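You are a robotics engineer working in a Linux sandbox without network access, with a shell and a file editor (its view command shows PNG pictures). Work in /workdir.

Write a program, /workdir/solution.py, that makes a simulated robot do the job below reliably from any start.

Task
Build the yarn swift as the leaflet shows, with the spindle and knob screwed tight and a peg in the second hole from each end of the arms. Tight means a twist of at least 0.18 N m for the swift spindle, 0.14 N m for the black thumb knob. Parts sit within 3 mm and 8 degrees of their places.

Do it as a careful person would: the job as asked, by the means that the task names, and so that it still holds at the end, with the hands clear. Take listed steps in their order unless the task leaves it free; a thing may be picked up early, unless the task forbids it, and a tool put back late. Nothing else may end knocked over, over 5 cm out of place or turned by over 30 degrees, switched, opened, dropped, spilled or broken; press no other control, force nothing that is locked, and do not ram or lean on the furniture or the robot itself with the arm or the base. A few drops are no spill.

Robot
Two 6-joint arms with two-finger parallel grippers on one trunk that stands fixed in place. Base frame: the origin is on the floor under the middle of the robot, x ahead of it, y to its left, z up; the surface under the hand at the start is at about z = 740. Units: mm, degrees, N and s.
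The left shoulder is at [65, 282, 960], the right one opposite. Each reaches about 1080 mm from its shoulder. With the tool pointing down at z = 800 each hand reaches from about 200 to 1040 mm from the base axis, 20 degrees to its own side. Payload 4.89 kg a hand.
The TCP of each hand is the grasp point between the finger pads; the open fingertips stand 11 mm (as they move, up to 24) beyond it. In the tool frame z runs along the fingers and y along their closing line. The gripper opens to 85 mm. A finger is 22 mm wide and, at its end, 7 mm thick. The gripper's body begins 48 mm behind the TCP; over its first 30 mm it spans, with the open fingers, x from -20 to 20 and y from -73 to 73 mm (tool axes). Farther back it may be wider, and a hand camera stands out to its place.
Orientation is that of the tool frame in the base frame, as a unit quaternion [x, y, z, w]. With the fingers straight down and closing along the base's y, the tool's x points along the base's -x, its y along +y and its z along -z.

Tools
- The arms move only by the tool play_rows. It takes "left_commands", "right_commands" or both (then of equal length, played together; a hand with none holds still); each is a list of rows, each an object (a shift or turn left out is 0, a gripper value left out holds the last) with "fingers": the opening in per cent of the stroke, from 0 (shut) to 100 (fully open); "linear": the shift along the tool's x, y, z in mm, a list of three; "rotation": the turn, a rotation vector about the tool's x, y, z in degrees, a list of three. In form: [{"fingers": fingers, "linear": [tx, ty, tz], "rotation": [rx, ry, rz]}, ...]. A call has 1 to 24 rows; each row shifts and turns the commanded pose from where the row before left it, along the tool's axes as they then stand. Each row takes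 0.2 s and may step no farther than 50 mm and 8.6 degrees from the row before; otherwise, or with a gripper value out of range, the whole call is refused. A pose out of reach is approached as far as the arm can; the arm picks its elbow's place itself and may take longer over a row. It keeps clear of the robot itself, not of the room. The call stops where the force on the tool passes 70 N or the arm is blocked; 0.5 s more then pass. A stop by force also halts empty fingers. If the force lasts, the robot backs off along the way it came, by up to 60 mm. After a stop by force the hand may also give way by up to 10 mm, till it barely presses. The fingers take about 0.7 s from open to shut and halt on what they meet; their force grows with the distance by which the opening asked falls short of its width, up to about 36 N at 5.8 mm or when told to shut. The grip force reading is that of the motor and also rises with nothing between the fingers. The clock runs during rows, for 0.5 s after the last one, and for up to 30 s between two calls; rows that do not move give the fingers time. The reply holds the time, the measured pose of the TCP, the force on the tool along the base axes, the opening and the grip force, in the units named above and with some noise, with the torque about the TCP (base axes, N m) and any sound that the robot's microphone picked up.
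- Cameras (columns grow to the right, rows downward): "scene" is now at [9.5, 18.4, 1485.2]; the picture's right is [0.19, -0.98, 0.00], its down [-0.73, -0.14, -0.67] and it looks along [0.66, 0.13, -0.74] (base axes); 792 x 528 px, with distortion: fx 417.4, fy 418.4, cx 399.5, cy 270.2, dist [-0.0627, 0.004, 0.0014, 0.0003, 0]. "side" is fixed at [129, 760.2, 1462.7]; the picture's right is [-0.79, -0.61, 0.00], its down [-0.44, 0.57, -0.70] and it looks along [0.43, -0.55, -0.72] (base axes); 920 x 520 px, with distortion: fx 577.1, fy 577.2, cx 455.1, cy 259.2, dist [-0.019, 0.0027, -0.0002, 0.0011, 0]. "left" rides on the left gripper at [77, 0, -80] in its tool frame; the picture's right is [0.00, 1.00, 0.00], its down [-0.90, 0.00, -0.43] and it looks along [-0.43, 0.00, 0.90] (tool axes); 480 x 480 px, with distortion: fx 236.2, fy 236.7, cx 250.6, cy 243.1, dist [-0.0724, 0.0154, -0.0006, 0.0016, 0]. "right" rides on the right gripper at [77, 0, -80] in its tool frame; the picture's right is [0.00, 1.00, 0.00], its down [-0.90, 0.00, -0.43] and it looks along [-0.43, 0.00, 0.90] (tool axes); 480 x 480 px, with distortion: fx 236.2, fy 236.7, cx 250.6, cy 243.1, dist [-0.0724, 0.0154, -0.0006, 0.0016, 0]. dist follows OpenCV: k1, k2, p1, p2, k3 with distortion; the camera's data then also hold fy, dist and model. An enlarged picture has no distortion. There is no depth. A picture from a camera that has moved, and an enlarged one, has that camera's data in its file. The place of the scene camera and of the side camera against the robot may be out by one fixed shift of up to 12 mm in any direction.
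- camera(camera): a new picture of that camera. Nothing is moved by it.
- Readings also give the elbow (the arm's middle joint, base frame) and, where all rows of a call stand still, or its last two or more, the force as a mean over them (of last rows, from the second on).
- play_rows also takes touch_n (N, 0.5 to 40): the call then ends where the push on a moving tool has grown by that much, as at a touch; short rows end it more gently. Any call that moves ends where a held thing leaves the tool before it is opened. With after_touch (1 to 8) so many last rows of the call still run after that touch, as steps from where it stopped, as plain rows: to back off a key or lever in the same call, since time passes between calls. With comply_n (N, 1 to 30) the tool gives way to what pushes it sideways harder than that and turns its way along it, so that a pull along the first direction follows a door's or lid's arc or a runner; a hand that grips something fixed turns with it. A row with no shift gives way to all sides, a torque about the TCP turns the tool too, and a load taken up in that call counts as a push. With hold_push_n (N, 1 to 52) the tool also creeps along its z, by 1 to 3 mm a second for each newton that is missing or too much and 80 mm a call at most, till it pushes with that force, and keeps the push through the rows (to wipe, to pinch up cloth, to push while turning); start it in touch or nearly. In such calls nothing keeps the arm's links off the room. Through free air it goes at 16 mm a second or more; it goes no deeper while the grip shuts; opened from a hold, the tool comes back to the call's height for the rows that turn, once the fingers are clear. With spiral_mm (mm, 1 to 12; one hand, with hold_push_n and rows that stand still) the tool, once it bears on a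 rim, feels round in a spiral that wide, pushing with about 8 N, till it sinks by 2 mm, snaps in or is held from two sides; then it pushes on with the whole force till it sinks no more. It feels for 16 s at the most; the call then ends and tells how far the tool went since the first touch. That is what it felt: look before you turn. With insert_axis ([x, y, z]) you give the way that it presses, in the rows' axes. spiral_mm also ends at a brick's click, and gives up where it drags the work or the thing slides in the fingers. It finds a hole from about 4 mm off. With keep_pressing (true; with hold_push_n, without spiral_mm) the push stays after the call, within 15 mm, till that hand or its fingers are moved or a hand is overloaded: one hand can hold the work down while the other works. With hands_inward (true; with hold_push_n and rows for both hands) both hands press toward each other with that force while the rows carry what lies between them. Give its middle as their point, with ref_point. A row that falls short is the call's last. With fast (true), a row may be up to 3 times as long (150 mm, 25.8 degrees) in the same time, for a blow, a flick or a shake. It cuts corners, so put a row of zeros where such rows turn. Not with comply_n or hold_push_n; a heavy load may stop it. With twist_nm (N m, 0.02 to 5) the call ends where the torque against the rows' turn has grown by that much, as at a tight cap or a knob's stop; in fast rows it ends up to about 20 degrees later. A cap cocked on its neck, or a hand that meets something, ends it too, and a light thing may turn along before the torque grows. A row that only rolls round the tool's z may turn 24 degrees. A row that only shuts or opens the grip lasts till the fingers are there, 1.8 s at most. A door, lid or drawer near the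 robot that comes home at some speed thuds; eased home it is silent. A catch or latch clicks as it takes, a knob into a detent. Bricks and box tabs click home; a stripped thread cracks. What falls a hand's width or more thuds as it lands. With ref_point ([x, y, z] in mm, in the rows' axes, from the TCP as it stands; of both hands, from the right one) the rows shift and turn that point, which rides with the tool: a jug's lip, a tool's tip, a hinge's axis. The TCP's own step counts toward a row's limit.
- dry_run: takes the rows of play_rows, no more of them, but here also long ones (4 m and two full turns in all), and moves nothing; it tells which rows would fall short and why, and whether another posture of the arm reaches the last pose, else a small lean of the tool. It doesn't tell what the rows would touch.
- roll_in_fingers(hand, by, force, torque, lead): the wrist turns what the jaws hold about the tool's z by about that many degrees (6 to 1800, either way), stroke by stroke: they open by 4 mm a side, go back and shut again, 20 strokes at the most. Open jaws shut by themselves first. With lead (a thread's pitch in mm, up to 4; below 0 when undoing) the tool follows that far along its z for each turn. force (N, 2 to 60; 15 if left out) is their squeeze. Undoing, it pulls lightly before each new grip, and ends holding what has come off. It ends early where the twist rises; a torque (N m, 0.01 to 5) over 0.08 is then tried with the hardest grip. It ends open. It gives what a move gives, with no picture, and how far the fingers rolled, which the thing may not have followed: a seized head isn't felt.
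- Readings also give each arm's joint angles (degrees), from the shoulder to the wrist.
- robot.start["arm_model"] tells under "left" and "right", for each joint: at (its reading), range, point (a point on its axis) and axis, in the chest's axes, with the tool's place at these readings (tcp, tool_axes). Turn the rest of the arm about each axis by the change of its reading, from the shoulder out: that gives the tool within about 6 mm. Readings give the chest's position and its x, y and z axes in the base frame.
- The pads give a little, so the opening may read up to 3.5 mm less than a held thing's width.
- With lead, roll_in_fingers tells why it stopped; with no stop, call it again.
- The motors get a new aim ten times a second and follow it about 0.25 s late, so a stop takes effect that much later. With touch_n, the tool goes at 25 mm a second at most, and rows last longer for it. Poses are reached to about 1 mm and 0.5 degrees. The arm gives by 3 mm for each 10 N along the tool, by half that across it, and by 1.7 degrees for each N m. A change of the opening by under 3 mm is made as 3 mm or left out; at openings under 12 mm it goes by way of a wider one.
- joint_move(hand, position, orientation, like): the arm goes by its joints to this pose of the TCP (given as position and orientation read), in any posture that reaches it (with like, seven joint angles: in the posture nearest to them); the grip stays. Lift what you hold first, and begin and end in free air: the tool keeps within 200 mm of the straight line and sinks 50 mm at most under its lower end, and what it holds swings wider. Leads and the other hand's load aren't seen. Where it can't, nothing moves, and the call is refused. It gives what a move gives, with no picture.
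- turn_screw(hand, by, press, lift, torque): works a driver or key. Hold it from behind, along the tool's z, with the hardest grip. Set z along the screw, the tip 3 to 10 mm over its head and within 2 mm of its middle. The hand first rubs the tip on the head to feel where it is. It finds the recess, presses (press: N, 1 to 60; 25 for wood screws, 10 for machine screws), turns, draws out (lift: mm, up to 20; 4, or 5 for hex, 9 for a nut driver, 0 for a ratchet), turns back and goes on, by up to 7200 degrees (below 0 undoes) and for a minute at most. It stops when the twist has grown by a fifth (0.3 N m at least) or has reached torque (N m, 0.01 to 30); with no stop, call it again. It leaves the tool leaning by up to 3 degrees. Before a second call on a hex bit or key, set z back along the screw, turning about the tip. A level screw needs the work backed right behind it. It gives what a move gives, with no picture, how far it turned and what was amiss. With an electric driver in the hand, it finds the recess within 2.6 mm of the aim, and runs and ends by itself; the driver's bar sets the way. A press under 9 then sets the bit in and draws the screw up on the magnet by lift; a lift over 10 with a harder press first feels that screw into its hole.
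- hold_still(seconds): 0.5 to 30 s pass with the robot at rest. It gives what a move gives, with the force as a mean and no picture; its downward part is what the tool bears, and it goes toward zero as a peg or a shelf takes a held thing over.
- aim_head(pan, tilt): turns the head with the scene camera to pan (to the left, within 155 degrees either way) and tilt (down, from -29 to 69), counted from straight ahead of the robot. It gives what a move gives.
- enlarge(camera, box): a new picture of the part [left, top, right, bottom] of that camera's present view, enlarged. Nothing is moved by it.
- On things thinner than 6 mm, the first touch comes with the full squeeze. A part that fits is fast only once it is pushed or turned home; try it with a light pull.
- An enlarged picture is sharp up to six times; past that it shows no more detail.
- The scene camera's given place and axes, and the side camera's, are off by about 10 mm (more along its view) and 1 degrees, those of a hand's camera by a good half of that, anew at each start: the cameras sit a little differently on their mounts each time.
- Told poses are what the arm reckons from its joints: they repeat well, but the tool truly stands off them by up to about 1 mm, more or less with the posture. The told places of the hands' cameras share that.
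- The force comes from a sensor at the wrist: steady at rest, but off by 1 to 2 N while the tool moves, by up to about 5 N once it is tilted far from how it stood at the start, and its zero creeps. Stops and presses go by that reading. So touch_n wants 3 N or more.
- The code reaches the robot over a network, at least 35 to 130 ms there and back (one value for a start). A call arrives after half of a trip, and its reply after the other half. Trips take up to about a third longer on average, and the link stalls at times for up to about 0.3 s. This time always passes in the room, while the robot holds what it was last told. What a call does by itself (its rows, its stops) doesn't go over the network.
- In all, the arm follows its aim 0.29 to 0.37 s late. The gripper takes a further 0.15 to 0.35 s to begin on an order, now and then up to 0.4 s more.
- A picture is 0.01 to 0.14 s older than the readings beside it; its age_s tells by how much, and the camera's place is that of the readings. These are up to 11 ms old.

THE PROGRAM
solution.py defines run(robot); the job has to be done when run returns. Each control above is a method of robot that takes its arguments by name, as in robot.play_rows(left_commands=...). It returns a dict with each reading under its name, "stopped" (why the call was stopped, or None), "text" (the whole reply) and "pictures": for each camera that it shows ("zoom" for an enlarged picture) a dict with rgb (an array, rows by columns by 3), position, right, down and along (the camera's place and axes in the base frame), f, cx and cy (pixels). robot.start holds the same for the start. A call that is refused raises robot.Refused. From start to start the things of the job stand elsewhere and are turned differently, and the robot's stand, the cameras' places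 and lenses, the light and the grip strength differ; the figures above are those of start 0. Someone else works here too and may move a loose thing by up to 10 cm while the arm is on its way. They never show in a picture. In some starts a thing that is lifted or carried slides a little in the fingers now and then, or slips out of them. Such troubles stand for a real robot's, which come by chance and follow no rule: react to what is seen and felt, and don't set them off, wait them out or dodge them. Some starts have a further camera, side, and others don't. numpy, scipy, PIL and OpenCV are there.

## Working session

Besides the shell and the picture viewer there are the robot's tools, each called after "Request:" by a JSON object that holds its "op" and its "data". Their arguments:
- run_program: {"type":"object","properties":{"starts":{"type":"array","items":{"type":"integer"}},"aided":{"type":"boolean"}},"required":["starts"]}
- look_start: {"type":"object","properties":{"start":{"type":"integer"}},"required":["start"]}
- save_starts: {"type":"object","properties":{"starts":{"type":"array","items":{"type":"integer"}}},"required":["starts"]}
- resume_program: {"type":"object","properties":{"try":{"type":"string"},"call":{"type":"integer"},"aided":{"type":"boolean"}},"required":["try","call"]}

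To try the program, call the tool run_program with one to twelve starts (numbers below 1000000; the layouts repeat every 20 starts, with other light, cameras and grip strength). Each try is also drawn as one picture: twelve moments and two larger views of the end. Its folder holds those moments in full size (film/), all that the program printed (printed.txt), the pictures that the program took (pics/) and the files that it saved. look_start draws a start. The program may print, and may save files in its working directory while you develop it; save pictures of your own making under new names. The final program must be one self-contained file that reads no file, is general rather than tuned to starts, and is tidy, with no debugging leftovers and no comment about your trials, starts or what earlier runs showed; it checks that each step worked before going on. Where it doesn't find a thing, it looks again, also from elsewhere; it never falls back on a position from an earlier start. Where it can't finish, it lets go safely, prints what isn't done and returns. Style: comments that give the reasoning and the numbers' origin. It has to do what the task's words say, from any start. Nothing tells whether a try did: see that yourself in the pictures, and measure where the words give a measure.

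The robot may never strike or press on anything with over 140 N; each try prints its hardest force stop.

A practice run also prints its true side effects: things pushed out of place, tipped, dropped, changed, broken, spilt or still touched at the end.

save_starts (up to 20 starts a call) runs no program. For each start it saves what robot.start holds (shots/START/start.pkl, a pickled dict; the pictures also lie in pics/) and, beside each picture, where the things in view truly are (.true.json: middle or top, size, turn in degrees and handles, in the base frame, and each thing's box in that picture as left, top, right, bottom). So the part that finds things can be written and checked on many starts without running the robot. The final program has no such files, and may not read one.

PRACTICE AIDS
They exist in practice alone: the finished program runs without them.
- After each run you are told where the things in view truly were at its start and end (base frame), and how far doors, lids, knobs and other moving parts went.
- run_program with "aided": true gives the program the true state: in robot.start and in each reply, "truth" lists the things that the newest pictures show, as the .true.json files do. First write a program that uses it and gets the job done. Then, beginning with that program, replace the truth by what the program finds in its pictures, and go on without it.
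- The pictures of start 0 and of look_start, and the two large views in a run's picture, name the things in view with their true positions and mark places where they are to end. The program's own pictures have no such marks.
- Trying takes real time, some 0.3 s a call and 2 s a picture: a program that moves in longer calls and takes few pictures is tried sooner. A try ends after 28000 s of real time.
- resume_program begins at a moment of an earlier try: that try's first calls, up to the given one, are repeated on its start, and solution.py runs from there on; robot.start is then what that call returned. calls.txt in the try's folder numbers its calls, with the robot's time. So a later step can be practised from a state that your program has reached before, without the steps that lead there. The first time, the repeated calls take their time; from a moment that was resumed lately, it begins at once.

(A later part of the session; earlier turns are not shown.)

```bash
cd /workdir && sed -n 420,640p src/f_job.py; cat src/z_debug.py; cat build.sh xp.sh; cat dev/ed.py
```

```text
        self.survey(self.right, (600, -250, TABLE + 440), SMALL)
        # The foot may lie on a board or on the table, so its height is in doubt at first.
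        self.retry(lambda: self.calibrate(hand, self.sight_foot(), 3.0))
        site = self.retry(self.choose_site)

        def place():
            yaw = 45.0 if yaw_of(hand.pose) > 0 else -45.0
            # Across first and round afterward, so that its ends sweep over bare table.
            self.travel(hand, hand.pose.shifted((site - hand.load.p) * [1, 1, 0]))
            hand.measure_grip()
            self.set_down(hand, upright(site, yaw), yaw)

        def is_there():
            seated = self.is_seated(NOTCHED_FOOT, upright(site, 45.0 if hand.origin[1] > 0 else -45.0), slack=7.0)
            if seated and np.linalg.norm(self.built[NOTCHED_FOOT].p - site) > 10:
                del self.built[NOTCHED_FOOT]
            return NOTCHED_FOOT in self.built

        self.attempt(NOTCHED_FOOT, place, is_there)
        for hand in (self.right, self.left):
            self.note(NOTCHED_FOOT, self.retry(lambda: self.calibrate(hand, self.built[NOTCHED_FOOT], 0.5)))

    def stack(self, part, below, along=None, across=0.0):
        """Sets a part onto the swift; a bar lies along or across the bar `along`."""
        def goal():
            return upright(at_height(self.built[below].p, SEATS[part]), self.built[along].yaw + across if along else 0)

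        def place():
            self.insert(part, below, goal, 0.0 if part.round else wrap(goal().yaw, 180))
            self.let_go(self.hand_for(part))

        self.attempt(part, place, lambda: self.is_seated(part, goal()))

    def screw_in(self, part, below, tighten):
        hand, thread = self.right, THREADS[part]

        def home():
            return upright(at_height(self.built[below].p, SEATS[part]))

        def place():
            nonlocal turns
            self.post()
            # The spindle is held square to the left camera; the knob so that a long stroke follows.
            self.insert(part, below, home, 0.0 if part is SPINDLE else 120.0)
            # The thread is started before letting go, by a short stroke if the hand is slanted.
            start = yaw_of(hand.pose)
            angle = -45 if hand.pose.tilt < 155 else STROKE_YAWS[1] - start
            hand.play(hand.swing(hand.load.p, angle, Z * (thread.pitch * angle / 240 - 0.5)), twist_nm=0.3)
            turns = TURNS - (start - yaw_of(hand.pose)) / 360
            self.let_go(hand)
            self.lift_off()

        turns = TURNS
        self.attempt(part, place, lambda: self.is_seated(part, home().shifted(Z * turns * thread.pitch), slack=5.0))
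        self.note(part, upright(at_height(self.built[part].p, SEATS[part])))
        for tries in range(6):
            try:
                if turns:
                    self.run_down(part, turns)
                twist = tighten() if self.look_over(hand, part) else 0.0
                # Weak fingers slip before the aim, but gain a little with each go; so less need be to spare.
                if twist > max(1.7 - 0.3 * tries, 1) * thread.needed and self.is_seated(part, home()):
                    print(f"the {part.name} is tight at {twist:.2f} N m")
                    return
                print(f"the {part.name} is not tight yet")
                turns = 0.0 if 0.12 < twist and not self.stuck else 0.2
            except Trouble as trouble:
                print(f"{trouble}; trying again")
                self.recover(hand)
                turns = min(turns, 2.0)
            self.built.setdefault(part, home())
            self.stuck = None
            self.look_over(hand, part)
        raise GiveUp(f"the {part.name} does not come tight")

    def look_over_arms(self):
        """Measures the cross of arms, which turns freely; only their colours tell the two apart."""
        self.find_swift(self.right, DARK_ARM)
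        view, seen = self.right.view(), self.built[DARK_ARM]

        def likeness(yaw):
            return sum(colour_match(arm, view, seen.p[None], turn(Z * (yaw + across))[None])[0]
                       for arm, across in ((DARK_ARM, 0), (PALE_ARM, 90)))

        yaw = max((seen.yaw, seen.yaw + 90), key=likeness)
        for arm, across in ((DARK_ARM, 0), (PALE_ARM, 90)):
            self.built[arm] = self.built[arm] @ upright((0, 0, 0), wrap(yaw + across - self.built[arm].yaw, 180))
            self.check(self.right, arm, 3, 3)
        self.pegs = {hole: self.hole(*hole) for hole in self.pegs}

    def square_arms(self):
        """Swings the arms back over the feet, as in the leaflet, if they have turned."""
        self.look_over_arms()
        for _ in range(3):
            angle = wrap(self.built[NOTCHED_FOOT].yaw - self.built[PALE_ARM].yaw, 180)
            if abs(angle) < (5 if self.pegs else 3):
                return
            # 55 mm out and with the camera over the knob, the hand clears both knob and pegs.
            self.move_swift(self.end_grasp(self.right, PALE_ARM, -45 - angle / 2, 55), (PALE_ARM, DARK_ARM), angle)
            self.look_over_arms()

    def hole(self, arm, end):
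        return upright(at_height(self.built[arm].points(X * end * SECOND_HOLE), SEATS[PEG]))

    def peg_is_in(self, arm, end):
        """Whether a peg stands down in that hole, and at rest; if so, it is recorded.

        The left camera looks first; where something is in its way, the right one.
        """
        hole = self.pegs[arm, end] = self.hole(arm, end)
        self.post(hole.points(Z * 30))
        tops = []
        for _ in range(8):
            view = self.left.view(hole.points(Z * 65), 150)
            pose, quality = fit(PEG, [view], hole.shifted(self.side_error), (7, 14, 0, 0, 0, 6),
                                Pose(hole.p, view.camera.R), effort=4000)
            tops.append(pose.points(Z * PEG.height))
            if quality < 0.5 or len(tops) > 1 and np.linalg.norm(tops[-1] - tops[-2]) < 0.7:
                break
        else:  # it goes on rocking, and only a new grip will calm it
            self.stuck = self.pegs.pop((arm, end))
            return False
        if quality < 0.5 or abs(pose.p[2] - self.side_error[2] - hole.p[2]) > 2.5 or pose.tilt > 3:
            pose, quality = fit(PEG, self.stereo(self.right, PEG, hole), hole, (10, 10, 16, 14, 14, 0),
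                                hole.moved(Z * 16), effort=20000)
            if quality < 0.5 or pose.p[2] - hole.p[2] > 3 or pose.tilt > 5:
                self.stuck = pose if quality > 0.5 else None
                del self.pegs[arm, end]
        return (arm, end) in self.pegs

    def count_pegs(self):
        """Looks whether the pegs that have been set are still in their holes."""
        self.park(self.right)
        for hole in list(self.pegs):
            if not self.peg_is_in(*hole):
                print("a peg has come out of its hole")
                self.stuck, self.lost[PEG] = None, self.built[KNOB].p

    def set_peg(self, arm, end):
        hand = self.right
        # For a hole beyond the reach of an upright hand the fingers point outward.
        tool = Pose(self.hole(arm, end).p + Z * 125, downward())
        excess = np.linalg.norm(hand.overreach(tool))
        lean = min(np.degrees(excess / 200), 32.0)
        yaw = heading(tool.p - hand.base) if excess else 0.0

        def place():
            self.insert_peg(arm, end, yaw)
            self.let_go(hand)

        def is_there():
            if self.peg_is_in(arm, end):
                return True
            # Whatever upset this peg may have moved the arms and the other pegs.
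            self.look_over_arms()
            self.count_pegs()
            return self.peg_is_in(arm, end)

        if PEG not in self.lost or not self.peg_is_in(arm, end):
            self.attempt(PEG, place, is_there, lean)

    def set_pegs(self):
        """The holes farthest from the pegs' board come first, so that no peg is passed over."""
        holes = [(arm, end) for arm in (PALE_ARM, DARK_ARM) for end in (1, -1)]
        self.square_arms()
        for _ in range(5):
            for hole in sorted(holes, key=lambda hole: -self.hole(*hole).p @ [0.3, 1, 0]):
                if hole not in self.pegs:
                    self.set_peg(*hole)
            self.square_arms()
            self.count_pegs()
            if len(self.pegs) == len(holes):
                return
        raise GiveUp("not all pegs stay in their holes")

    def steps(self):
        return [("lay the notched foot", self.lay_foot),
                ("fit the cross foot", lambda: self.stack(CROSS_FOOT, NOTCHED_FOOT, NOTCHED_FOOT, 90)),
                ("screw in the spindle", lambda: self.screw_in(SPINDLE, CROSS_FOOT, self.tighten_spindle)),
                ("slide on the spacer", lambda: self.stack(SPACER, SPINDLE)),
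                ("slide on the nylon ring", lambda: self.stack(RING, SPACER)),
                ("slide on the pale arm", lambda: self.stack(PALE_ARM, RING, NOTCHED_FOOT)),
                ("fit the dark arm", lambda: self.stack(DARK_ARM, PALE_ARM, PALE_ARM, 90)),
                ("slide on the washer", lambda: self.stack(WASHER, DARK_ARM)),
                ("screw on the knob", lambda: self.screw_in(KNOB, WASHER, self.tighten_knob)),
                ("set the four pegs", self.set_pegs)]


def run(robot):
    builder = Builder(robot)
    steps = builder.steps()
    for number, (name, step) in enumerate(steps):
        try:
            step()
            print(f"done: {name}")
        except (GiveUp, Trouble, robot.Refused) as reason:
            print(f"stopped, because {reason}")
            print("not done: " + "; ".join(later[0] for later in steps[number:]))
            break
    for hand in (builder.right, builder.left):
        try:
            builder.recover(hand)
            builder.park(hand)
        except (Trouble, robot.Refused) as reason:
            print(f"the {hand.side} hand stays where it is, because {reason}")


# ---- practice-only instrumentation
import pickle, time, traceback, sys, os
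np.set_printoptions(precision=1,suppress=True,linewidth=200)
LOG=open('log.txt','w'); NOW={'t':0,'calls':0,'n':0,'k':0}; FITS=open('fits00.pkl','wb')
def log(*a): 
    _print('%6.1f c%d'%(NOW['t'],NOW['calls']),*a,file=LOG,flush=True)
_print=print
def print(*a):
    log('>>>',*a)
    if not str(a[0]).startswith('done') or 'pegs' in a[0]: _print('%.0f'%NOW['t'],*a)
def pp(p): return '%s tilt %.1f yaw %.1f'%(p.p,p.tilt,p.yaw if p.tilt<45 else heading(p.axis))
_View=View.__init__
def _v(self,picture,mount):
    _View(self,picture,mount); self.raw={k:v for k,v in picture.items() if k!='rgb'}; self.call=NOW['calls']; self.truth=NOW.get('truth',[])
View.__init__=_v
_correct=View.correct
def _c(self,mount): _correct(self,mount); self.mount=np.array(mount)
View.correct=_c
TRUE={'notched foot':'notched','cross foot':'cross','pale arm':'pale','dark arm':'dark','spacer':'spacer','nylon ring':'ring','brass washer':'washer','thumb knob':'knob','spindle':'spindle','peg':'peg'}
def err(part,pose):
    A=NOW.get('truth',[]); get=lambda k:[t for t in A if k in t['name'].split()]
    if part in (ROD_TIP,FOOT_HOLE,PEG_HOLE):
        P=[np.array(t['centre']) for t in get('spindle' if part is ROD_TIP else 'notched')] if part is not PEG_HOLE else [t['centre']+turn(Z*t['yaw'])@X*s*128 for t in get('pale')+get('dark') for s in (1,-1)]
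        return '| ERR %s'%min(((pose.p-p)[:2] for p in P),key=np.linalg.norm) if P else ''
    h={'peg':106,'spindle':108}.get(part.name,part.height)
    c=pose.points(Z*h/2); T=get(TRUE.get(part.name,'#'))
    if not T: return ''
    t=min(T,key=lambda t:np.linalg.norm(c-t['centre']))
    return '| ERR %s tilt %s'%(c-t['centre'],t['tilt'])+('' if part.round else ' dyaw %.1f'%wrap(pose.yaw-t['yaw'],180))
def dump(**d):
    global FITS
    if FITS.tell()>25e6: NOW['k']+=1; FITS=open('fits%02d.pkl'%NOW['k'],'wb')
    pickle.dump(d,FITS); FITS.flush()
def pack(v): return (v.raw,v.mount,v.call,cv2.imencode('.jpg',v.rgb.astype(np.uint8),[1,97,cv2.IMWRITE_JPEG_SAMPLING_FACTOR,cv2.IMWRITE_JPEG_SAMPLING_FACTOR_444])[1])
_fit=fit
def fit(part,views,guess,spread,frame=None,effort=2500):
    pose,q=_fit(part,views,guess,spread,frame,effort); who=sys._getframe(1).f_code.co_name
    if who not in('spot','calibrate'):
        NOW['n']+=1
        log('  fit#%d'%NOW['n'],who,part.name,'q %.2f'%q,pp(pose),'d',pose.p-guess.p,err(part,pose))
        name=[k+e for k,v in list(globals().items()) if isinstance(v,(Bar,Round)) for e,m in (('',v),('.bare',v.bare)) if m is part] or [part.name.upper()+'.lower_end(42)']
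        dump(n=NOW['n'],who=who,part=name[0],views=[pack(v) for v in views],cams=[tuple(v.camera) for v in views],guess=tuple(guess),spread=spread,frame=frame and tuple(frame),pose=tuple(pose),q=q,effort=effort,truth=views[-1].truth)
    return pose,q
_spot=spot
def spot(part,view,level,spread,lying=False,count=4):
    r=_spot(part,view,level,spread,lying,count); log('    spot',part.name,'lying' if lying else '%.0f'%level,['%.2f@%.0f,%.0f'%(m,*middle(part,p).p[:2]) for m,p in r[:5] if m>0.15]); return r
def wrap_method(cls,name,after):
    f=getattr(cls,name)
    def g(self,*a,**k):
        r=f(self,*a,**k); after(self,r,*a,**k); return r
    setattr(cls,name,g)
def _play(h,r,rows,**o):
    if 'twist_nm' in o or r or len(rows)<7 and rows[-1]=={} and rows[0]!={}: log('      ',h.side[0],o,'STOP' if r else '','p',h.pose.p,'yaw %.1f'%yaw_of(h.pose),'F',h.force,'Tz %.2f w %.1f'%(h.torque[2],h.width))
wrap_method(Hand,'play',_play)
def _survey(b,r,h,p,parts): NOW['n']+=1; log('  survey#%d'%NOW['n'],h.side,h.pose.p); dump(n=NOW['n'],who='survey',views=[pack(r[0])],truth=r[0].truth)
wrap_method(Bench,'survey',_survey)
wrap_method(Hand,'land',lambda h,r,p:(NOW.update(aim=p),log('       land off',h.load.p-p)))
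wrap_method(Hand,'lower',lambda h,r,z,step,**o:log('       lower %.1f off'%z,h.load.p-at_height(NOW['aim'],z),'STOP' if r else '',h.force))
wrap_method(Hand,'feel',lambda h,r:log('       feel',r))
wrap_method(Hand,'shut',lambda h,r:log('  shut w',h.width,h.pose.p))
wrap_method(Builder,'follow_feet',lambda b,r:log('  yaws',[(k,t['yaw']) for k in ('notched','pale','spindle','knob') for t in NOW.get('truth',[]) if k in t['name'].split()]))
wrap_method(Bench,'calibrate',lambda b,r,h,f,d:log('  mount',h.side,np.round(h.mount,2).tolist(),pp(r)))
wrap_method(Bench,'plan_grasp',lambda b,r,h,part,pose,g:log('  no grasp',h.side,part.name,pp(pose)) if r is None else log('  grasp',h.side,part.name,pp(pose),'tool yaw %.0f pitch %.0f'%(yaw_of(r.tool),np.degrees(np.arcsin(r.tool.R[2,0]))),'open',r.opening,'room %.1f'%r.room))
wrap_method(Bench,'move_swift',lambda b,r,g,parts,angle=0,shift=0:log('  MOVED',angle,shift))
wrap_method(Hand,'measure_grip',lambda h,r:log('  held',h.held.p,'axis',h.held.R[:2,2]*57.3))
wrap_method(Builder,'watch',lambda b,r,*a:log('  held',b.right.held.p,'axis',b.right.held.R[:2,2]*57.3))
wrap_method(Builder,'choose_site',lambda b,r:log('  site',r))
wrap_method(Bench,'clear_place',lambda b,r,h:log('  clear place',r))
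class Counted:
    def __init__(s,r): s.r=r; s.start=r.start; s.Refused=r.Refused
    def __getattr__(s,n):
        def f(**k):
            r=getattr(s.r,n)(**k); NOW['calls']+=1; NOW['t']=r.get('t',NOW['t'])
            if r.get('truth'): NOW['truth']=r['truth']
            if r.get('stopped') and 'as was asked' not in r['stopped'] and 'torque grew' not in r['stopped']: log('  STOPPED',r['stopped'][:200])
            extra=[l for l in r['text'].split('\n') if n=='play_rows' and not l.startswith(('left','right','t:','chest','head','stopped'))]
            if extra: log('  TEXT',[e[:200] for e in extra])
            return r
        return f
START=int(os.getcwd().split('start')[-1]) if 'start' in os.getcwd() else -1
_run=run
def run(robot):
    t0=time.time(); c0=time.process_time()
    try: _run(Counted(robot))
    except Exception: log(traceback.format_exc()); raise
    finally: log('real',time.time()-t0,'cpu',time.process_time()-c0)
cd /workdir/src; cat a_head.py b_parts.py c_vision.py d_hand.py e_bench.py f_job.py > ../solution.py
[ "$1" = clean ] || cat z_debug.py >> ../solution.py
[ "$1" = clean ] || [ -z "$1" ] || cat ../dev/$1.py >> ../solution.py
python3 -m py_compile ../solution.py && wc -l ../solution.py
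cd /workdir; cat dev/xl.py dev/$1_body.py > dev/$1.py; sh build.sh $1
def sub(fn,a,b):
    s=open(fn).read(); assert s.count(a)==1,(fn,a,s.count(a)); open(fn,'w').write(s.replace(a,b))
def between(fn,a,b,new):
    s=open(fn).read(); i=s.index(a); j=s.index(b,i); open(fn,'w').write(s[:i]+new+s[j:])
A,P,V,H,B,J,D=['/workdir/src/'+f+'.py' for f in ('a_head','b_parts','c_vision','d_hand','e_bench','f_job','z_debug')]
```

```bash
cd /workdir && sed -n 1,380p src/e_bench.py
```

```text
# ------------------------------------------------------- finding and picking

BARS = (NOTCHED_FOOT, CROSS_FOOT, PALE_ARM, DARK_ARM)
SMALL = (SPINDLE, PEG, SPACER, RING, WASHER, KNOB)
BOARD = 6.0     # thickness of the parts boards
SOCKETED = 7.0  # height at which spindle and pegs stand in their sockets
GOOD = 0.33     # least quality of a true fit; clutter reaches about 0.25
TRUE_BAR = 0.56  # a loose bar fits with 0.75, and with 0.5 on the other one of its colour
LIKELY = 0.27   # in a whole picture a true part has a merit of 0.3 to 0.8 ...
POSSIBLE = 0.15  # ... and less only in shadow or half hidden
CERTAIN = 0.55  # no other thing passes for it with so high a merit

# Width at the place gripped, and heights of the fingertips above the part's
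# underside, the best first.  Flat parts are taken nearly to the ground, since
# they may slide; spindle and pegs so that their tops stay clear of the palm.
GRIPS = {NOTCHED_FOOT: (40, (4, 11)), CROSS_FOOT: (40, (4, 11)),
         PALE_ARM: (34, (2.5, 7, 10)), DARK_ARM: (34, (2.5, 7, 10)),
         SPACER: (34, (6,)), RING: (42, (1.5,)), WASHER: (24, (1.5,)), KNOB: (30, (4,)),
         SPINDLE: (8, (50,)), PEG: (15.5, (46,))}
# A bar is held just beside its notch (half a notch 20.5, half a finger 11 and
# 4.5 to spare), which leaves its middle hole in plain view of the camera.
BESIDE_NOTCH = 36.0
# A lying part is taken at this pitch and stands after a quarter turn, at -38.
# Both keep the hand and its camera 25 mm or more over the table.
SLANT = 52.0

Sighting = namedtuple("Sighting", "merit part pose")
# room is what the hand has to spare on all sides; lift how far it starts back from its pose.
Grasp = namedtuple("Grasp", "hand tool width opening room lift")


def room_in(free, cell):
    """For each cell of a map, its distance from the nearest one that is not free."""
    free = cv2.morphologyEx(free.astype(np.uint8), cv2.MORPH_CLOSE, np.ones((3, 3)))
    free[[0, -1]] = free[:, [0, -1]] = 0
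    return cv2.distanceTransform(free, cv2.DIST_L2, 5) * cell


class Bench:
    """Knows where the things on the table are, and fetches them."""

    CELL = 4.0
    GROUND = np.stack(np.meshgrid(np.arange(250, 1050, CELL), np.arange(-750, 650, CELL), [TABLE],
                                  indexing="ij"), axis=-1)[:, :, 0]

    def __init__(self, robot):
        self.left, self.right = Hand(robot, "left"), Hand(robot, "right")
        self.loose = []    # the last sightings of the parts that are still to be fitted
        self.built = {}    # parts in the swift
        self.pegs = {}     # pegs in the swift, by hole
        self.sockets = []  # the sockets that have been emptied
        self.lost = {}     # the places over which parts left the fingers unplanned
        self.tried = []    # tool poses of the grasps that have failed since the last good one
        self.homes = {}    # where the parts were first taken from
        self.relief = np.full(self.GROUND.shape[:2], np.nan)  # 0 where table has been seen, BOARD where board
        self.working = None

    def hand_for(self, part):
        return self.right if part.round else self.left

    def other(self, hand):
        return self.left if hand is self.right else self.right

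    def fixed(self):
        """What stays where it is, as (part, pose)."""
        return (list(self.built.items()) + [(PEG, pose) for pose in self.pegs.values()]
                + [(SOCKET, pose) for pose in self.sockets])

    def things(self, merit=0.0):
        return self.fixed() + [(known.part, known.pose) for known in self.loose if known.merit > merit]

    def poses_of(self, *parts):
        return [known.pose for known in self.loose if known.part in parts]

    # ---- moving about

    def obstacles(self, but=None):
        return np.vstack([pose.points(part.body()) for part, pose in self.things() if pose is not but] + [[0, 0, 0]])

    def travel(self, hand, target):
        """Takes a hand to a pose; the other one first makes way, if it is near."""
        other = self.other(hand)
        if min(np.linalg.norm(backed(pose, way).p - other.pose.p)
               for pose in between(hand.pose, target, 30.0) for way in (0, 120, 240)) < 190:
            self.park(other)
        self.cross(hand, target)

    def cross(self, hand, target):
        """Up, across and down, no higher than it takes to clear all by 12 mm."""
        points, boxes = self.obstacles(), hand.boxes()

        def clear(start, end):
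            return all(clearance(pose, boxes, points) > 12 for pose in between(start, end, 15.0))

        if not clear(hand.pose, target):
            for z in max(hand.pose.p[2], target.p[2]) + np.arange(0, 300, 10):
                start, end = (Pose(at_height(pose.p, z), pose.R) for pose in (hand.pose, target))
                if clear(start, end):
                    break
            for pose, low in ((start, hand.pose), (end, target)):
                if z > low.p[2] + 1:
                    hand.go(pose)
        hand.go(target)

    def hover(self, hand, target):
        """Travels to a pose for looking, drawn within reach and raised until it is clear."""
        points, boxes = self.obstacles(), hand.boxes()
        target = target.shifted(-hand.overreach(target))
        while clearance(target, boxes, points) < 14:
            target = target.shifted(Z * 5)
        self.travel(hand, target)

    def park(self, hand):
        """Out to its own side, above everything, and out of the other's way."""
        self.cross(hand, Pose(np.array([450.0, hand.outward * 480, TABLE + 270]), downward()))

    def post(self, *targets):
        """Stands the left camera beside the swift, where no peg hides those points from it."""
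        def camera(angle):
            if targets:  # as close as the right hand allows: nearly 4 pixels to the mm
                return at_height(targets[0], TABLE) + turn(Z * angle) @ [0, 330, 295]
            return self.built[NOTCHED_FOOT].p + turn(Z * angle) @ [0, 450, 330]

        def room(angle):
            gaps = [np.linalg.norm(target + unit(camera(angle) - target) * way - peg.points(Z * height))
                    for target in targets for way in range(80, 260, 10)
                    for peg in self.pegs.values() for height in (60, 80, 97)]
            return min(gaps + [24])

        angle = max((0, 8, -8, 16, -16, 24), key=room)
        # Pitched like this, its own fingers hide nothing up to the pegs' tops.
        axes = downward(angle - 90, -45)
        tool = Pose(camera(angle) - axes @ self.left.eye.p, axes)
        if np.linalg.norm(tool.p - self.left.pose.p) > 10:
            self.left.open()
            self.travel(self.left, tool)

    def use(self, hand):
        """Moves the other hand aside.  The left one waits where it sees the swift from the side."""
        if hand is not self.working:
            self.park(self.other(hand))
            if hand is self.right and NOTCHED_FOOT in self.built:
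                self.post()
            self.working = hand

    # ---- finding

    def survey(self, hand, place, parts):
        """Looks down from `place` and notes where those parts lie."""
        self.use(hand)
        hand.open()
        self.hover(hand, Pose(np.array(place, float), downward()))
        view, seen = hand.view(), {}
        for surface, height in (("table", 0), ("board", BOARD)):
            self.relief[look_up(view.mask(surface), view.project(self.GROUND + Z * height)) > 0.5] = height
        for part, pose in self.fixed():
            view.blank(part, pose)
        for part in parts:
            if part in self.built:
                continue
            level = TABLE + (SOCKETED if part.tall else BOARD / 2) + part.height / 2
            spread = (4, 4, 0, 0, 0, 0) if part.tall else (4, 4, 4, 15, 15, 0) if part.round else (8, 6, 6, 0, 3, 3)
            seen[part] = self.sift(part, spot(part, view, level, spread, count=8 if part in (PEG, KNOB) else 4))
            self.merge(part, [Sighting(merit, part, pose) for merit, pose in seen[part] if merit > LIKELY], view)
        return view, seen

    def merge(self, part, new, view):
        """Keeps the best of a part's old and new sightings; one that this picture should show and does not, fades."""
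        old = [known for known in self.loose if known.part is part]

        def same(one, others):
            return [other for other in others if np.linalg.norm(other.pose.p - one.pose.p) < 25]

        merged = [one._replace(merit=max(other.merit for other in same(one, old + [one]))) for one in new]
        merged += [one._replace(merit=one.merit / (1 + view.shows(one.pose.points(part.body()))))
                   for one in old if not same(one, new)]
        merged.sort(key=lambda one: -one.merit)
        self.loose = ([known for known in self.loose if known.part is not part]
                      + [one for one in merged[:4 - len(self.pegs) if part is PEG else 1] if one.merit > POSSIBLE])

    def sift(self, part, sightings):
        """Drops faint sightings, and those of a knob that are really of a black socket."""
        sockets = self.sockets + self.poses_of(PEG, SPINDLE) if part is KNOB else []
        return [(merit, pose) for merit, pose in sightings if merit > POSSIBLE
                and all(np.linalg.norm((middle(part, pose).p - socket.p)[:2]) > 21 for socket in sockets)]

    def spot_fallen(self, part, view):
        """Sightings of a part on its side, or on top of something else."""
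        for other, pose in self.things(CERTAIN):
            if other is not part:
                view.blank(other, pose)
        if part.round:
            spread = (4, 4, 8, 6, 14, 0) if part.tall else (4, 4, 4, 15, 15, 0)
            found = spot(part, view, TABLE + (BOARD + part.width) / 2, spread, lying=True, count=8)
        else:
            found = [(merit, pose.shifted(Z * (part.width - part.height) / 2)) for merit, pose
                     in spot(part.rolled(90)[0], view, TABLE + (BOARD + part.width) / 2, (14, 8, 8, 0, 8, 4))]
        if not part.tall:
            spread = (4, 4, 14, 25, 25, 0) if part.round else (14, 8, 20, 10, 14, 4)
            for level in (25, 55, 85):
                found += spot(part, view, TABLE + level + part.height / 2, spread, count=2)
        return self.sift(part, found)

    def lookouts(self, part):
        """Hands and places to look from: where it fell, over the swift and the parts last seen, then all over.

        The camera sees from 20 degrees behind the vertical to 37 ahead, so the
        hand stands short of the farthest part.
        """
        own = self.hand_for(part)
        if part in self.lost:
            yield own, at_height(self.lost[part], TABLE + 330)
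            if self.built:  # with the camera right over it, all four corners between the feet show
                yield own, at_height(self.built[NOTCHED_FOOT].p, TABLE + 260) + X * own.eye.p[0]
        known = np.array([pose.p for pose in self.poses_of(*(SMALL if part.round else BARS))])
        if len(known):
            far, centre = known[:, 0].max(), (known.min(0) + known.max(0)) / 2
            if part.round:
                yield own, (min(far - 105, centre[0] + 40), centre[1], TABLE + 330)
            else:
                yield own, (centre[0], centre[1], TABLE + 400)
        for hand in (own, self.other(own)):
            for x, y, z in ((600, 250, 440), (480, -150, 340), (720, -150, 340), (720, 100, 340),
                            (480, 100, 340), (480, 420, 340), (720, 400, 340)):
                yield hand, (x, hand.outward * y, TABLE + z)

    def arm_points(self):
        """Points on the arms of the swift, which overhang the table."""
        return np.vstack([self.built[arm].points(arm.body()) for arm in (PALE_ARM, DARK_ARM) if arm in self.built]
                         + [[0, 0, 0]])

    def stereo(self, hand, part, guess):
        """Two pictures of a part from about 130 mm apart, and from a side where the arms do not hide it."""
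        yaw, centre = 0.0 if part.round else wrap(guess.yaw, 180), middle(part, guess).p
        above = centre + Z * (part.height / 2 + 150 if part.tall and guess.tilt < 45 else 210)
        ways = [(yaw, 47, 65)]  # a direction, and how far back and to each side the camera stands
        if part.round and part not in self.built:
            ways += [(angle, 75, 55) for angle in sorted(range(-165, 181, 15), key=abs)]
        arms = cKDTree(self.arm_points())

        def eyes(angle, back, side):
            return above + np.array([[-back, side, 0], [-back, -side, 0]]) @ turn(Z * angle).T

        def merit(way):
            # A long part's edges tell its distance only if they run across the line between the two places.
            across = np.linalg.norm(np.cross(guess.axis, turn(Z * way[0]) @ Y)) * part.tall
            gap = min(arms.query(np.linspace(centre, eye, 30))[0].min() for eye in eyes(*way))
            return min(gap, 30) + 10 * min(across, 0.7)

        way, views = max(ways, key=merit), []
        axes = downward(np.clip(way[0], -110, 110))
        for place in sorted(eyes(*way) - axes @ hand.eye.p, key=lambda p: np.linalg.norm(p - hand.pose.p)):
            self.hover(hand, Pose(place, axes))
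            views.append(hand.view_of(part, guess))
        return views

    def inspect(self, hand, part, guess, fallen=False):
        """The pose of a loose part from close by, or None if it is not there."""
        pose, quality = measure_loose(part, self.stereo(hand, part, guess), guess, fallen)
        if quality < (GOOD if part.round else TRUE_BAR):
            return None
        # The way it must be resting tells its height better than the pictures do.
        height = pose.p[2] - TABLE
        # A narrow bar's roll is judged less well than its slope.
        slope = np.degrees(abs(pose.R[2, 0]))
        if (pose.tilt < 8 if part.round else slope < 1.8 and pose.tilt < 4.8) and height < SOCKETED + 3:
            rest = 0 if height < BOARD / 2 else SOCKETED if part.tall else BOARD
            return upright(at_height(pose.points(Z * part.height), TABLE + rest), pose.yaw)
        return pose

    def note_loose(self, part, pose):
        """Records a part that has been seen from close by, in place of what was taken to be there."""
        body = cKDTree(pose.points(part.body())[:, :2])

        def is_replaced(known):
            near = body.query(middle(known.part, known.pose).p[:2])[0] < 14
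            return (near or part is not PEG) if known.part is part else (near and known.merit < CERTAIN)

        self.loose = [Sighting(0.7, part, pose)] + [known for known in self.loose if not is_replaced(known)]

    def find(self, part):
        """Looks for a part from one place after another, the likeliest sightings first."""
        empty = []
        for number, (hand, place) in enumerate(self.lookouts(part)):
            fallen = part in self.lost or number >= 2
            view, seen = self.survey(hand, place, SMALL if part.round else BARS)
            sightings = [(merit, pose) for merit, pose in seen[part] if merit > (POSSIBLE if fallen else LIKELY)]
            if part is PEG:  # those nearest the swift first, while there is room beside it
                sightings = [(merit + (2 + pose.p[1] / 300) * (merit > 0.45), pose) for merit, pose in sightings]
            if fallen:
                sightings += self.spot_fallen(part, view)
            tries = 0
            for _, guess in sorted(sightings, key=lambda pair: -pair[0]):
                centre = middle(part, guess).p
                if tries == 3 or any(np.linalg.norm(centre - p) < 12 for p in empty):
                    continue
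                pose = self.inspect(hand, part, guess, fallen)
                if pose:
                    self.note_loose(part, pose)
                    return pose
                empty.append(centre)
                tries += 1
        raise GiveUp(f"the {part.name} is nowhere to be seen")

    def calibrate(self, hand, foot, doubt):
        """Finds the camera's mounting error from six views of the foot's hole.

        Turning the hand separates a shift of the camera from the hole's place;
        pitching it and changing the distance separate a turn from a shift.
        """
        notch = Z * NOTCHED_FOOT.height / 2
        self.use(hand)
        hand.open()
        self.hover(hand, Pose(foot.points(notch) + [50, 0, 230], downward()))
        foot, quality = fit(NOTCHED_FOOT, [hand.view()], foot, (30, 30, 0, 0, 0, 6), effort=6000)
        if quality < GOOD:
            raise Trouble("the notched foot is not where it was")
        hole, height, views, marks = foot.points(notch), foot.points(notch)[2], [], []
        for yaw, pitch, offset in ((0, 0, (50, 0, 230)), (0, 20, (100, 70, 150)), (0, -20, (-40, -70, 150)),
                                   (-50, 0, (40, 0, 140)), (55, 0, (10, 0, 140)), (110, 0, (60, 0, 140))):
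            yaw *= -hand.outward
            self.hover(hand, Pose(hole + turn(Z * yaw) @ offset, downward(yaw, pitch)))
            view = hand.view(hole, 90)
            mark, _ = fit(FOOT_HOLE, [view], upright(hole), (24, 24, 0, 0, 0, 0), effort=5000)
            mark, quality = fit(FOOT_HOLE, [view], mark, (2, 2, 12, 0, 0, 0), Pose(mark.p, view.camera.R), effort=300)
            if quality < 0.55:
                raise Trouble("the foot's hole was not seen")
            views.append(view)
            marks.append(np.array(view.project(mark.p)))
            hand.mount, hole, misses = solve_mount(views, marks, height, doubt)
        # A foot that lay still leaves 0.1 to 0.6 mm.
        if misses.max() > 1.2:
            hand.mount = np.zeros(6)
            raise Trouble("the foot moved while the camera was calibrated")
        return upright(at_height(hole, height) - notch, foot.yaw)

    # ---- picking

    def standing_grasps(self, part, pose, lean=0.0, stations=(BESIDE_NOTCH,)):
        """Ways to take a bar, or a round part that stands, as (cost, pose of the fingertips, width, margin).

        lean is the least angle by which the fingers are to point away from the
        camera, which adds to the hand's reach; stations are places along a bar.
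        """
        width, levels = GRIPS[part]
        if part.round:
            pitches = (-lean, -lean - 10) if part.tall else (0, 10, -10, 20, -20)
            ways = [(abs(pitch + lean) / 6 + abs(aside) / 2, aside, yaw, pitch) for yaw in range(-180, 180, 10)
                    for pitch in pitches for aside in ((0,) if part.tall else (0, 4, -4))]
            margins = (9,) if part.tall else (8, 5)
        else:
            double, frame = part.rolled(pose.roll)
            pose, width, levels = pose @ frame, double.width, np.add(levels, double.height - part.height)
            ways = [(abs(pitch) / 5 + rank, station, yaw, pitch) for rank, station in enumerate(stations)
                    for yaw in (0, 180) for pitch in (0, -8, -16)]
            margins = (6, 4, 2.5)
        for cost, aside, yaw, pitch in ways:
            for level in levels:
                # Pitched fingers dip one corner, so they are held that much higher.
                place = turn(Z * yaw) @ [aside, 0, level + 11 * np.sin(np.radians(abs(pitch)))]
                tips = pose @ Pose(place, downward(yaw, pitch))
                corners = tips.points([[x, y * (width / 2 + 12), 0] for x in (-11, 11) for y in (-1, 1)])
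                if corners[:, 2].min() > TABLE + 0.7:
                    for margin in margins:
                        yield cost + (level - levels[0]) / 3 + (margins[0] - margin) / 3, tips, width, margin

    def fallen_grasps(self, part, pose, slanted):
        """Ways to take a round part however it lies: slanted, or else from above."""
        floor = max(pose.points(part.body())[:, 2].min(), TABLE)
        # Along a spindle or peg, the first stretch leaves its lower end in view.
        stations = (60, 50, 72, 84) + (() if slanted else (97,)) if part.tall else (part.height / 2,)
        stations += (30,) * (part is PEG and not slanted)
        if abs(pose.tilt - 90) > 75:
            ways = [(0, yaw) for yaw in range(-120, 121, 15)]
        else:  # taken askew, a long part turns into line as the fingers shut
            ways = [(abs(skew) / 8, heading(pose.axis) + skew + back) for back in ((0,) if slanted else (0, 180))
                    for skew in ((0, 20, -20) if part.tall and not slanted else (0,))]
        for rank, station in enumerate(stations):
```

```bash
cd /workdir && sed -n 380,660p src/e_bench.py
```

```text
        for rank, station in enumerate(stations):
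            for cost, yaw in ways:
                for pitch in (SLANT,) if slanted else (0, 15, -15, 30, -30, 45):
                    tips = backed(Pose(pose.points(Z * station), downward(yaw, pitch)), -1.5 if slanted else -7)
                    tips = tips.shifted(Z * max(floor + 1.2 + 11 * np.sin(np.radians(abs(pitch))) - tips.p[2], 0))
                    for margin in (9,) if cost else (8, 4):
                        yield cost + rank + abs(pitch) / 15 + abs(8 - margin) / 3, tips, GRIPS[part][0], margin

    def board_points(self):
        """Points on the boards; grey patches under 60 mm wide are something else."""
        board = self.relief == BOARD
        core = room_in(board, self.CELL) > 30
        return self.GROUND[board & (room_in(~core, self.CELL) < 32)] + Z * BOARD

    def plan_grasp(self, hand, part, pose, grasps):
        """The plainest of those grasps that is in reach and leaves room round the hand; else None."""
        def near(points, least, most):
            distance = np.linalg.norm((points - pose.p)[:, :2], axis=1)
            return np.vstack([points[(distance >= least) & (distance < most)], [0, 0, 0]])

        body = pose.points(part.body())
        # A rod that passes through the part is no obstacle.
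        points = near(self.obstacles(but=pose), 8 * (part.round and pose.tilt < 45), 350)
        edge = near(self.board_points(), 0, 150 * (part.round and body[:, 2].min() < TABLE + BOARD / 2))
        enough, options = 8.0 if part.round else 3.0, []
        for cost, tips, width, margin in grasps:
            tool, opening = backed(tips, reach(width)), width + 2 * margin
            excess = np.linalg.norm(hand.overreach(tool))
            if abs(yaw_of(tool)) <= 125 and excess < 12:
                room = min(clearance(tool, hand_boxes(opening), points), enough)
                off_board = min(clearance(tool, hand_boxes(opening)[:2], edge), 5)
                cost += sum(4 for other in self.tried if np.abs(other.p - tool.p).max() < 6
                            and np.abs(other.R - tool.R).max() < 0.2)
                # The hand starts with its fingertips 16 mm over the part.
                lift = (body[:, 2].max() + 16 - tips.p[2]) / -tool.axis[2]
                options.append((1.5 * (room + off_board) - cost - abs(yaw_of(tool)) / 60 - excess / 3,
                                Grasp(hand, tool, width, opening, room, lift)))
        for _, grasp in sorted(options, key=lambda option: -option[0]):
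            # The boxes are 2 mm larger than the hand.  The ways down and up have to be clear too.
            if grasp.room > -2 and all(
                    clearance(backed(grasp.tool, back).shifted(Z * up), hand_boxes(grasp.opening), points) > -2
                    for up in range(0, 180, 15) for back in (0, grasp.lift)):
                return grasp
        return None

    def pick(self, part, pose, grasp):
        if grasp is None:
            raise Trouble(f"the {part.name} lies so that it cannot be taken")
        hand, standing = grasp.hand, pose.tilt < 45
        self.use(hand)
        self.tried.append(grasp.tool)
        hand.open(grasp.opening)
        self.travel(hand, backed(grasp.tool, grasp.lift))
        # It looks once more, in case the part has been moved meanwhile.
        seen, quality = fit(part if standing else part.bare, [hand.view_of(part, pose)], pose,
                            (5, 5, 0, 0, 0, 0 if part.round and standing else 2),
                            upright(middle(part, pose).p), effort=1000)
        if quality < GOOD:
            raise Trouble(f"the {part.name} is no longer where it was seen")
        tool = seen @ pose.inverse() @ grasp.tool
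        hand.settle(backed(tool, grasp.lift))
        if hand.go(backed(tool, 7), 5.0, touch_n=6) or hand.go(tool, 1.5, touch_n=6):
            # A stop just short is at the board, on which the part then rests as well.
            if np.linalg.norm(hand.pose.p - tool.p) > (4 if standing else 7):
                hand.go(backed(tool, grasp.lift))
                raise Trouble(f"the fingers met something beside the {part.name}")
        hand.shut()
        if abs(hand.width - grasp.width) > 3:
            hand.open(grasp.opening)
            hand.go(backed(tool, grasp.lift))
            raise Trouble(f"the fingers missed the {part.name}")
        hand.take(part, seen)
        self.tried = []
        self.homes.setdefault(part, seen)
        self.loose = [known for known in self.loose if known.pose is not pose]
        if part.tall and standing and abs(pose.p[2] - TABLE - SOCKETED) < 0.1:
            self.sockets.append(upright(at_height(pose.p, TABLE + BOARD)))
        else:
            self.lost.pop(part, None)
        # A spindle or peg can slide 60 mm and still be held; even then it has to be out of its socket.
        hand.go(hand.pose.shifted(Z * (40 if standing and not part.tall else 85)), 10.0)
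        if standing and part.tall:
            hand.measure_slide()

    def let_go(self, hand):
        """Opens the fingers and draws them off the part."""
        part = hand.part
        top = hand.load.points(part.body())[:, 2].max()
        hand.open(max(part.width * part.round, hand.width) + 14)
        hand.go(hand.pose.shifted(Z * max(20, top + 42 - hand.pose.p[2])), 20.0)

    def set_down(self, hand, goal, yaw):
        """Sets the held part on the ground at `goal`, and lets go."""
        tool = hand.holding_pose(goal, yaw)
        self.travel(hand, tool.shifted(Z * 30))
        if not hand.go(tool.shifted(Z * 9), 5.0, touch_n=5):
            hand.go(tool.shifted(-Z * 4), 1.0, touch_n=4)
        self.let_go(hand)

    def clear_place(self, hand):
        """A flat, bare place in reach of that hand, with nothing tall where the slanted right hand goes."""
        wish = self.built[NOTCHED_FOOT].p + ([-30, -330, 0] if hand is self.right else [-150, -250, 0])
        view, _ = self.survey(self.right, at_height(wish, TABLE + 330), SMALL)
        tall = self.obstacles()
        tall = tall[tall[:, 2] > TABLE + 35][::8]
        options = []
        for surface, ground in (("table", self.GROUND), ("board", self.GROUND + Z * BOARD)):
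            room = room_in(look_up(view.mask(surface), view.project(ground)) > 0.5, self.CELL)
            for place, space in zip(ground[room > 25], room[room > 25]):
                way = tall - place
                blocked = ((np.abs(way[:, 0]) < 90) & (way[:, 1] > -260) & (way[:, 1] < 90)).any()
                blocked |= np.linalg.norm(place - hand.base) > 850
                options.append((min(space, 70) - 0.08 * np.linalg.norm(place - wish) - 100 * blocked, place))
        if not options:
            raise Trouble("there is no room to lay a part down")
        return max(options, key=lambda option: option[0])[1]

    def end_grasp(self, hand, bar, direction, station, spin=0.0):
        """A grasp of the feet or the arms, by that one of the four ends which points nearest to `direction`."""
        end = min((self.built[bar] @ upright((0, 0, 0), quarter) for quarter in (0, 90, 180, 270)),
                  key=lambda pose: abs(wrap(pose.yaw - direction)))
        tool = backed(Pose(end.points([station, 0, 5]), downward(end.yaw + spin)), reach(bar.width))
        return Grasp(hand, tool, bar.width, bar.width + 16, None, 45)

    def take_hold(self, grasp):
        """Grips the swift; tells whether the fingers got round it."""
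        hand = grasp.hand
        hand.open(grasp.opening)
        self.cross(hand, backed(grasp.tool, grasp.lift))
        if hand.go(grasp.tool, 4.0, touch_n=5):
            return False
        hand.shut()
        return abs(hand.width - grasp.width) < 3

    def move_swift(self, grasp, parts, angle=0.0, shift=0 * Z):
        """Takes hold of the swift and slowly turns or slides those parts of it."""
        hand, centre = grasp.hand, self.built[NOTCHED_FOOT].p
        self.park(self.other(hand))
        self.working = hand
        if self.take_hold(grasp):
            hand.play(hand.swing(centre, angle, shift, step=2.0))
            for part in parts:
                self.built[part] = self.built[part].shifted(shift) @ upright((0, 0, 0), angle)
            self.pegs = {hole: upright(centre + shift, angle) @ pose.shifted(-centre)
                         for hole, pose in self.pegs.items()}
        hand.open(grasp.opening)
        hand.go(hand.pose.shifted(Z * 50))

    def make_room(self, part, pose):
        """Slides the swift away from a part that has rolled against it; tells whether that was possible."""
        body = pose.points(part.body())
        body = body[body[:, 2] < TABLE + 12]
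        if not self.built or not len(body):
            return False
        swift = np.vstack([known.points(other.body()) for other, known in self.built.items()])
        feet, fallen = swift[swift[:, 2] < TABLE + 1], cKDTree(body[:, :2])
        others = cKDTree(np.vstack([known.points(other.body()) for _, other, known in self.loose if known is not pose]
                                   + [self.GROUND[room_in(self.relief == 0, self.CELL) == 0]]))

        def gap(shift):
            return min(fallen.query((feet + shift)[:, :2])[0].min(), 85)

        shifts = []
        for way in turn(Z * np.arange(0, 360, 10)[:, None]) @ X:
            for length in range(20, 130, 10):
                if others.query(swift + way * length)[0].min() < 10 or gap(way * length) < gap(0) + 0.35 * length:
                    break
                shifts.append(way * length)
        bar = [bar for bar in BARS if bar in self.built][-1]
        grasps = [self.plan_grasp(hand, bar, self.built[bar], self.standing_grasps(
            bar, self.built[bar], stations=(55, -75, -100))) for hand in (self.left, self.right)]
        grasps = [grasp for grasp in grasps if grasp and grasp.room > 2]
        if not shifts or not grasps:
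            return False
        # Farther than 820 from its base, the right hand would have to lean to the last hole.
        far = self.built[bar].p - self.right.base
        shift = max(shifts, key=lambda shift: gap(shift) - 0.05 * np.linalg.norm(shift)
                    - 0.4 * max(np.linalg.norm((far + shift)[:2]) - 820, 0))
        self.move_swift(grasps[0], list(self.built), shift=shift)
        return True

    def turn_over(self):
        """Rolls the bar in the left hand right way up, by passing it to the right hand and back.

        The hands meet at right angles round the bar, so each pass makes a quarter
        turn.  If the first is enough, they meet side by side for the second.
        """
        part = self.left.part
        for giver, taker in ((self.left, self.right), (self.right, self.left)):
            grip = middle(part, giver.held).inverse()
            roll = (Pose(0 * Z, downward()) @ giver.held).roll
            step, end = int(np.clip(roll, -90, 90)), np.sign(grip.p[0])
            bar = upright((480, 0, TABLE + 220), 90 * end * giver.outward)
            self.cross(giver, Pose(bar.p, bar.R @ turn(X * (roll - step / 2))) @ grip)
            # The taker leans toward its own end of the bar, which keeps the wrists apart.
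            double = part.rolled(roll - step)[0]
            tips = Pose(np.array([-end * BESIDE_NOTCH, 0, -2]), downward(90 - 90 * end, -20))
            tool = backed(Pose(bar.p, bar.R @ turn(X * step / 2)) @ tips, reach(double.width))
            taker.open(double.width + 30)
            self.cross(taker, backed(tool, 60).shifted(Y * taker.outward * 160))
            taker.go(backed(tool, 60), 25.0)
            if not taker.go(tool, 5.0, touch_n=6):
                taker.shut()
            if abs(taker.width - double.width) > 4:
                taker.open(double.width + 30)
                taker.go(backed(tool, 70))
                raise Trouble(f"the {part.name} could not be handed over")
            taker.take(part, giver.load)
            giver.open(giver.width + 20)
            giver.go(backed(giver.pose, 60), 15.0)
            giver.go(giver.pose.shifted(Y * giver.outward * 200))
            self.working, taker.origin = taker, (self.homes[part], wrap(self.homes[part].yaw, 180))
        self.park(self.right)

    def lay_out(self, hand, place):
        """Sets a part that has been rescued down again, as near to upright as this grip allows."""
        part = hand.part
        if not part.round:
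            home = self.homes[part]
            if hand.load.roll and abs(hand.held.inverse().p[0]) < BESIDE_NOTCH + 15:
                self.turn_over()
            roll = (Pose(0 * Z, downward()) @ hand.held).roll
            self.set_down(hand, home @ part.rolled(roll)[1].inverse(), wrap(home.yaw, 180))
        else:
            pitch = heading([-hand.held.axis[2], hand.held.axis[0]])  # of the hand, if the part stood
            if SLANT - 95 < pitch < SLANT and not part.tall:
                self.set_down(hand, upright(place), 0.0 if abs(pitch) < 25 else -90 * np.sign(pitch))
            else:
                self.set_down(hand, on_side(part, place + Z * part.width / 2, -90), 90 * np.sign(pitch))
        self.lost[part] = hand.pose.p

    def fetch(self, part, lean):
        """Takes up a part so that it can be held upright.

        A round one that has fallen over is laid in a clear place with its top to
        the right, taken there at a slant and given a quarter turn.  One that is
        on its head takes two such turns.  What has rolled out of the right hand's
        reach is brought to the clear place by the left one.  A bar that lies badly
        goes back to its board first.
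        """
        own, place = self.hand_for(part), None
        for _ in range(8):
            pose = self.find(part)
            ready = (place is not None and np.linalg.norm(middle(part, pose).p - place) < 70 and pose.axis[1] < -0.85)
            final, rescues = None, []
            if pose.tilt < 40:
                final = self.plan_grasp(own, part, pose, self.standing_grasps(part, pose, lean))
            elif ready and part.tall:
                final = self.plan_grasp(own, part, pose, self.fallen_grasps(part, pose, True))
            if final and (final.room > 2 or part not in self.lost) and not self.is_covered(part, pose):
                return self.pick(part, pose, final)
            if not part.round:
                rescues = [self.plan_grasp(own, part, pose,
                                           self.standing_grasps(part, pose, stations=(BESIDE_NOTCH, 70, 100)))]
            elif pose.tilt > 40 or not part.tall:
                rescues = [self.plan_grasp(hand, part, pose, self.fallen_grasps(part, pose, ready or pose.tilt > 135))
                           for hand in (self.right, self.left)]
            grasp = max(filter(None, [final] + rescues), key=lambda grasp: min(grasp.room, 2), default=None)
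            if (not grasp or grasp.room < 2 or self.is_covered(part, pose)) and self.make_room(part, pose):
                continue
            if grasp is final:
                return self.pick(part, pose, final)
            if part.round and place is None:
                place = self.clear_place(grasp.hand)
                self.note_loose(part, pose)
            self.pick(part, pose, grasp)
            self.lay_out(grasp.hand, place)
        raise Trouble(f"the {part.name} cannot be stood up")

    def is_covered(self, part, pose):
        """Whether a part would strike the swift's arms from below if it were lifted."""
        body, arms = pose.points(part.body()), self.arm_points()
        below = body[body[:, 2] < arms[0, 2] - 5]
        return len(below) > 0 and cKDTree(arms[:, :2]).query(below[:, :2])[0].min() < 6
```

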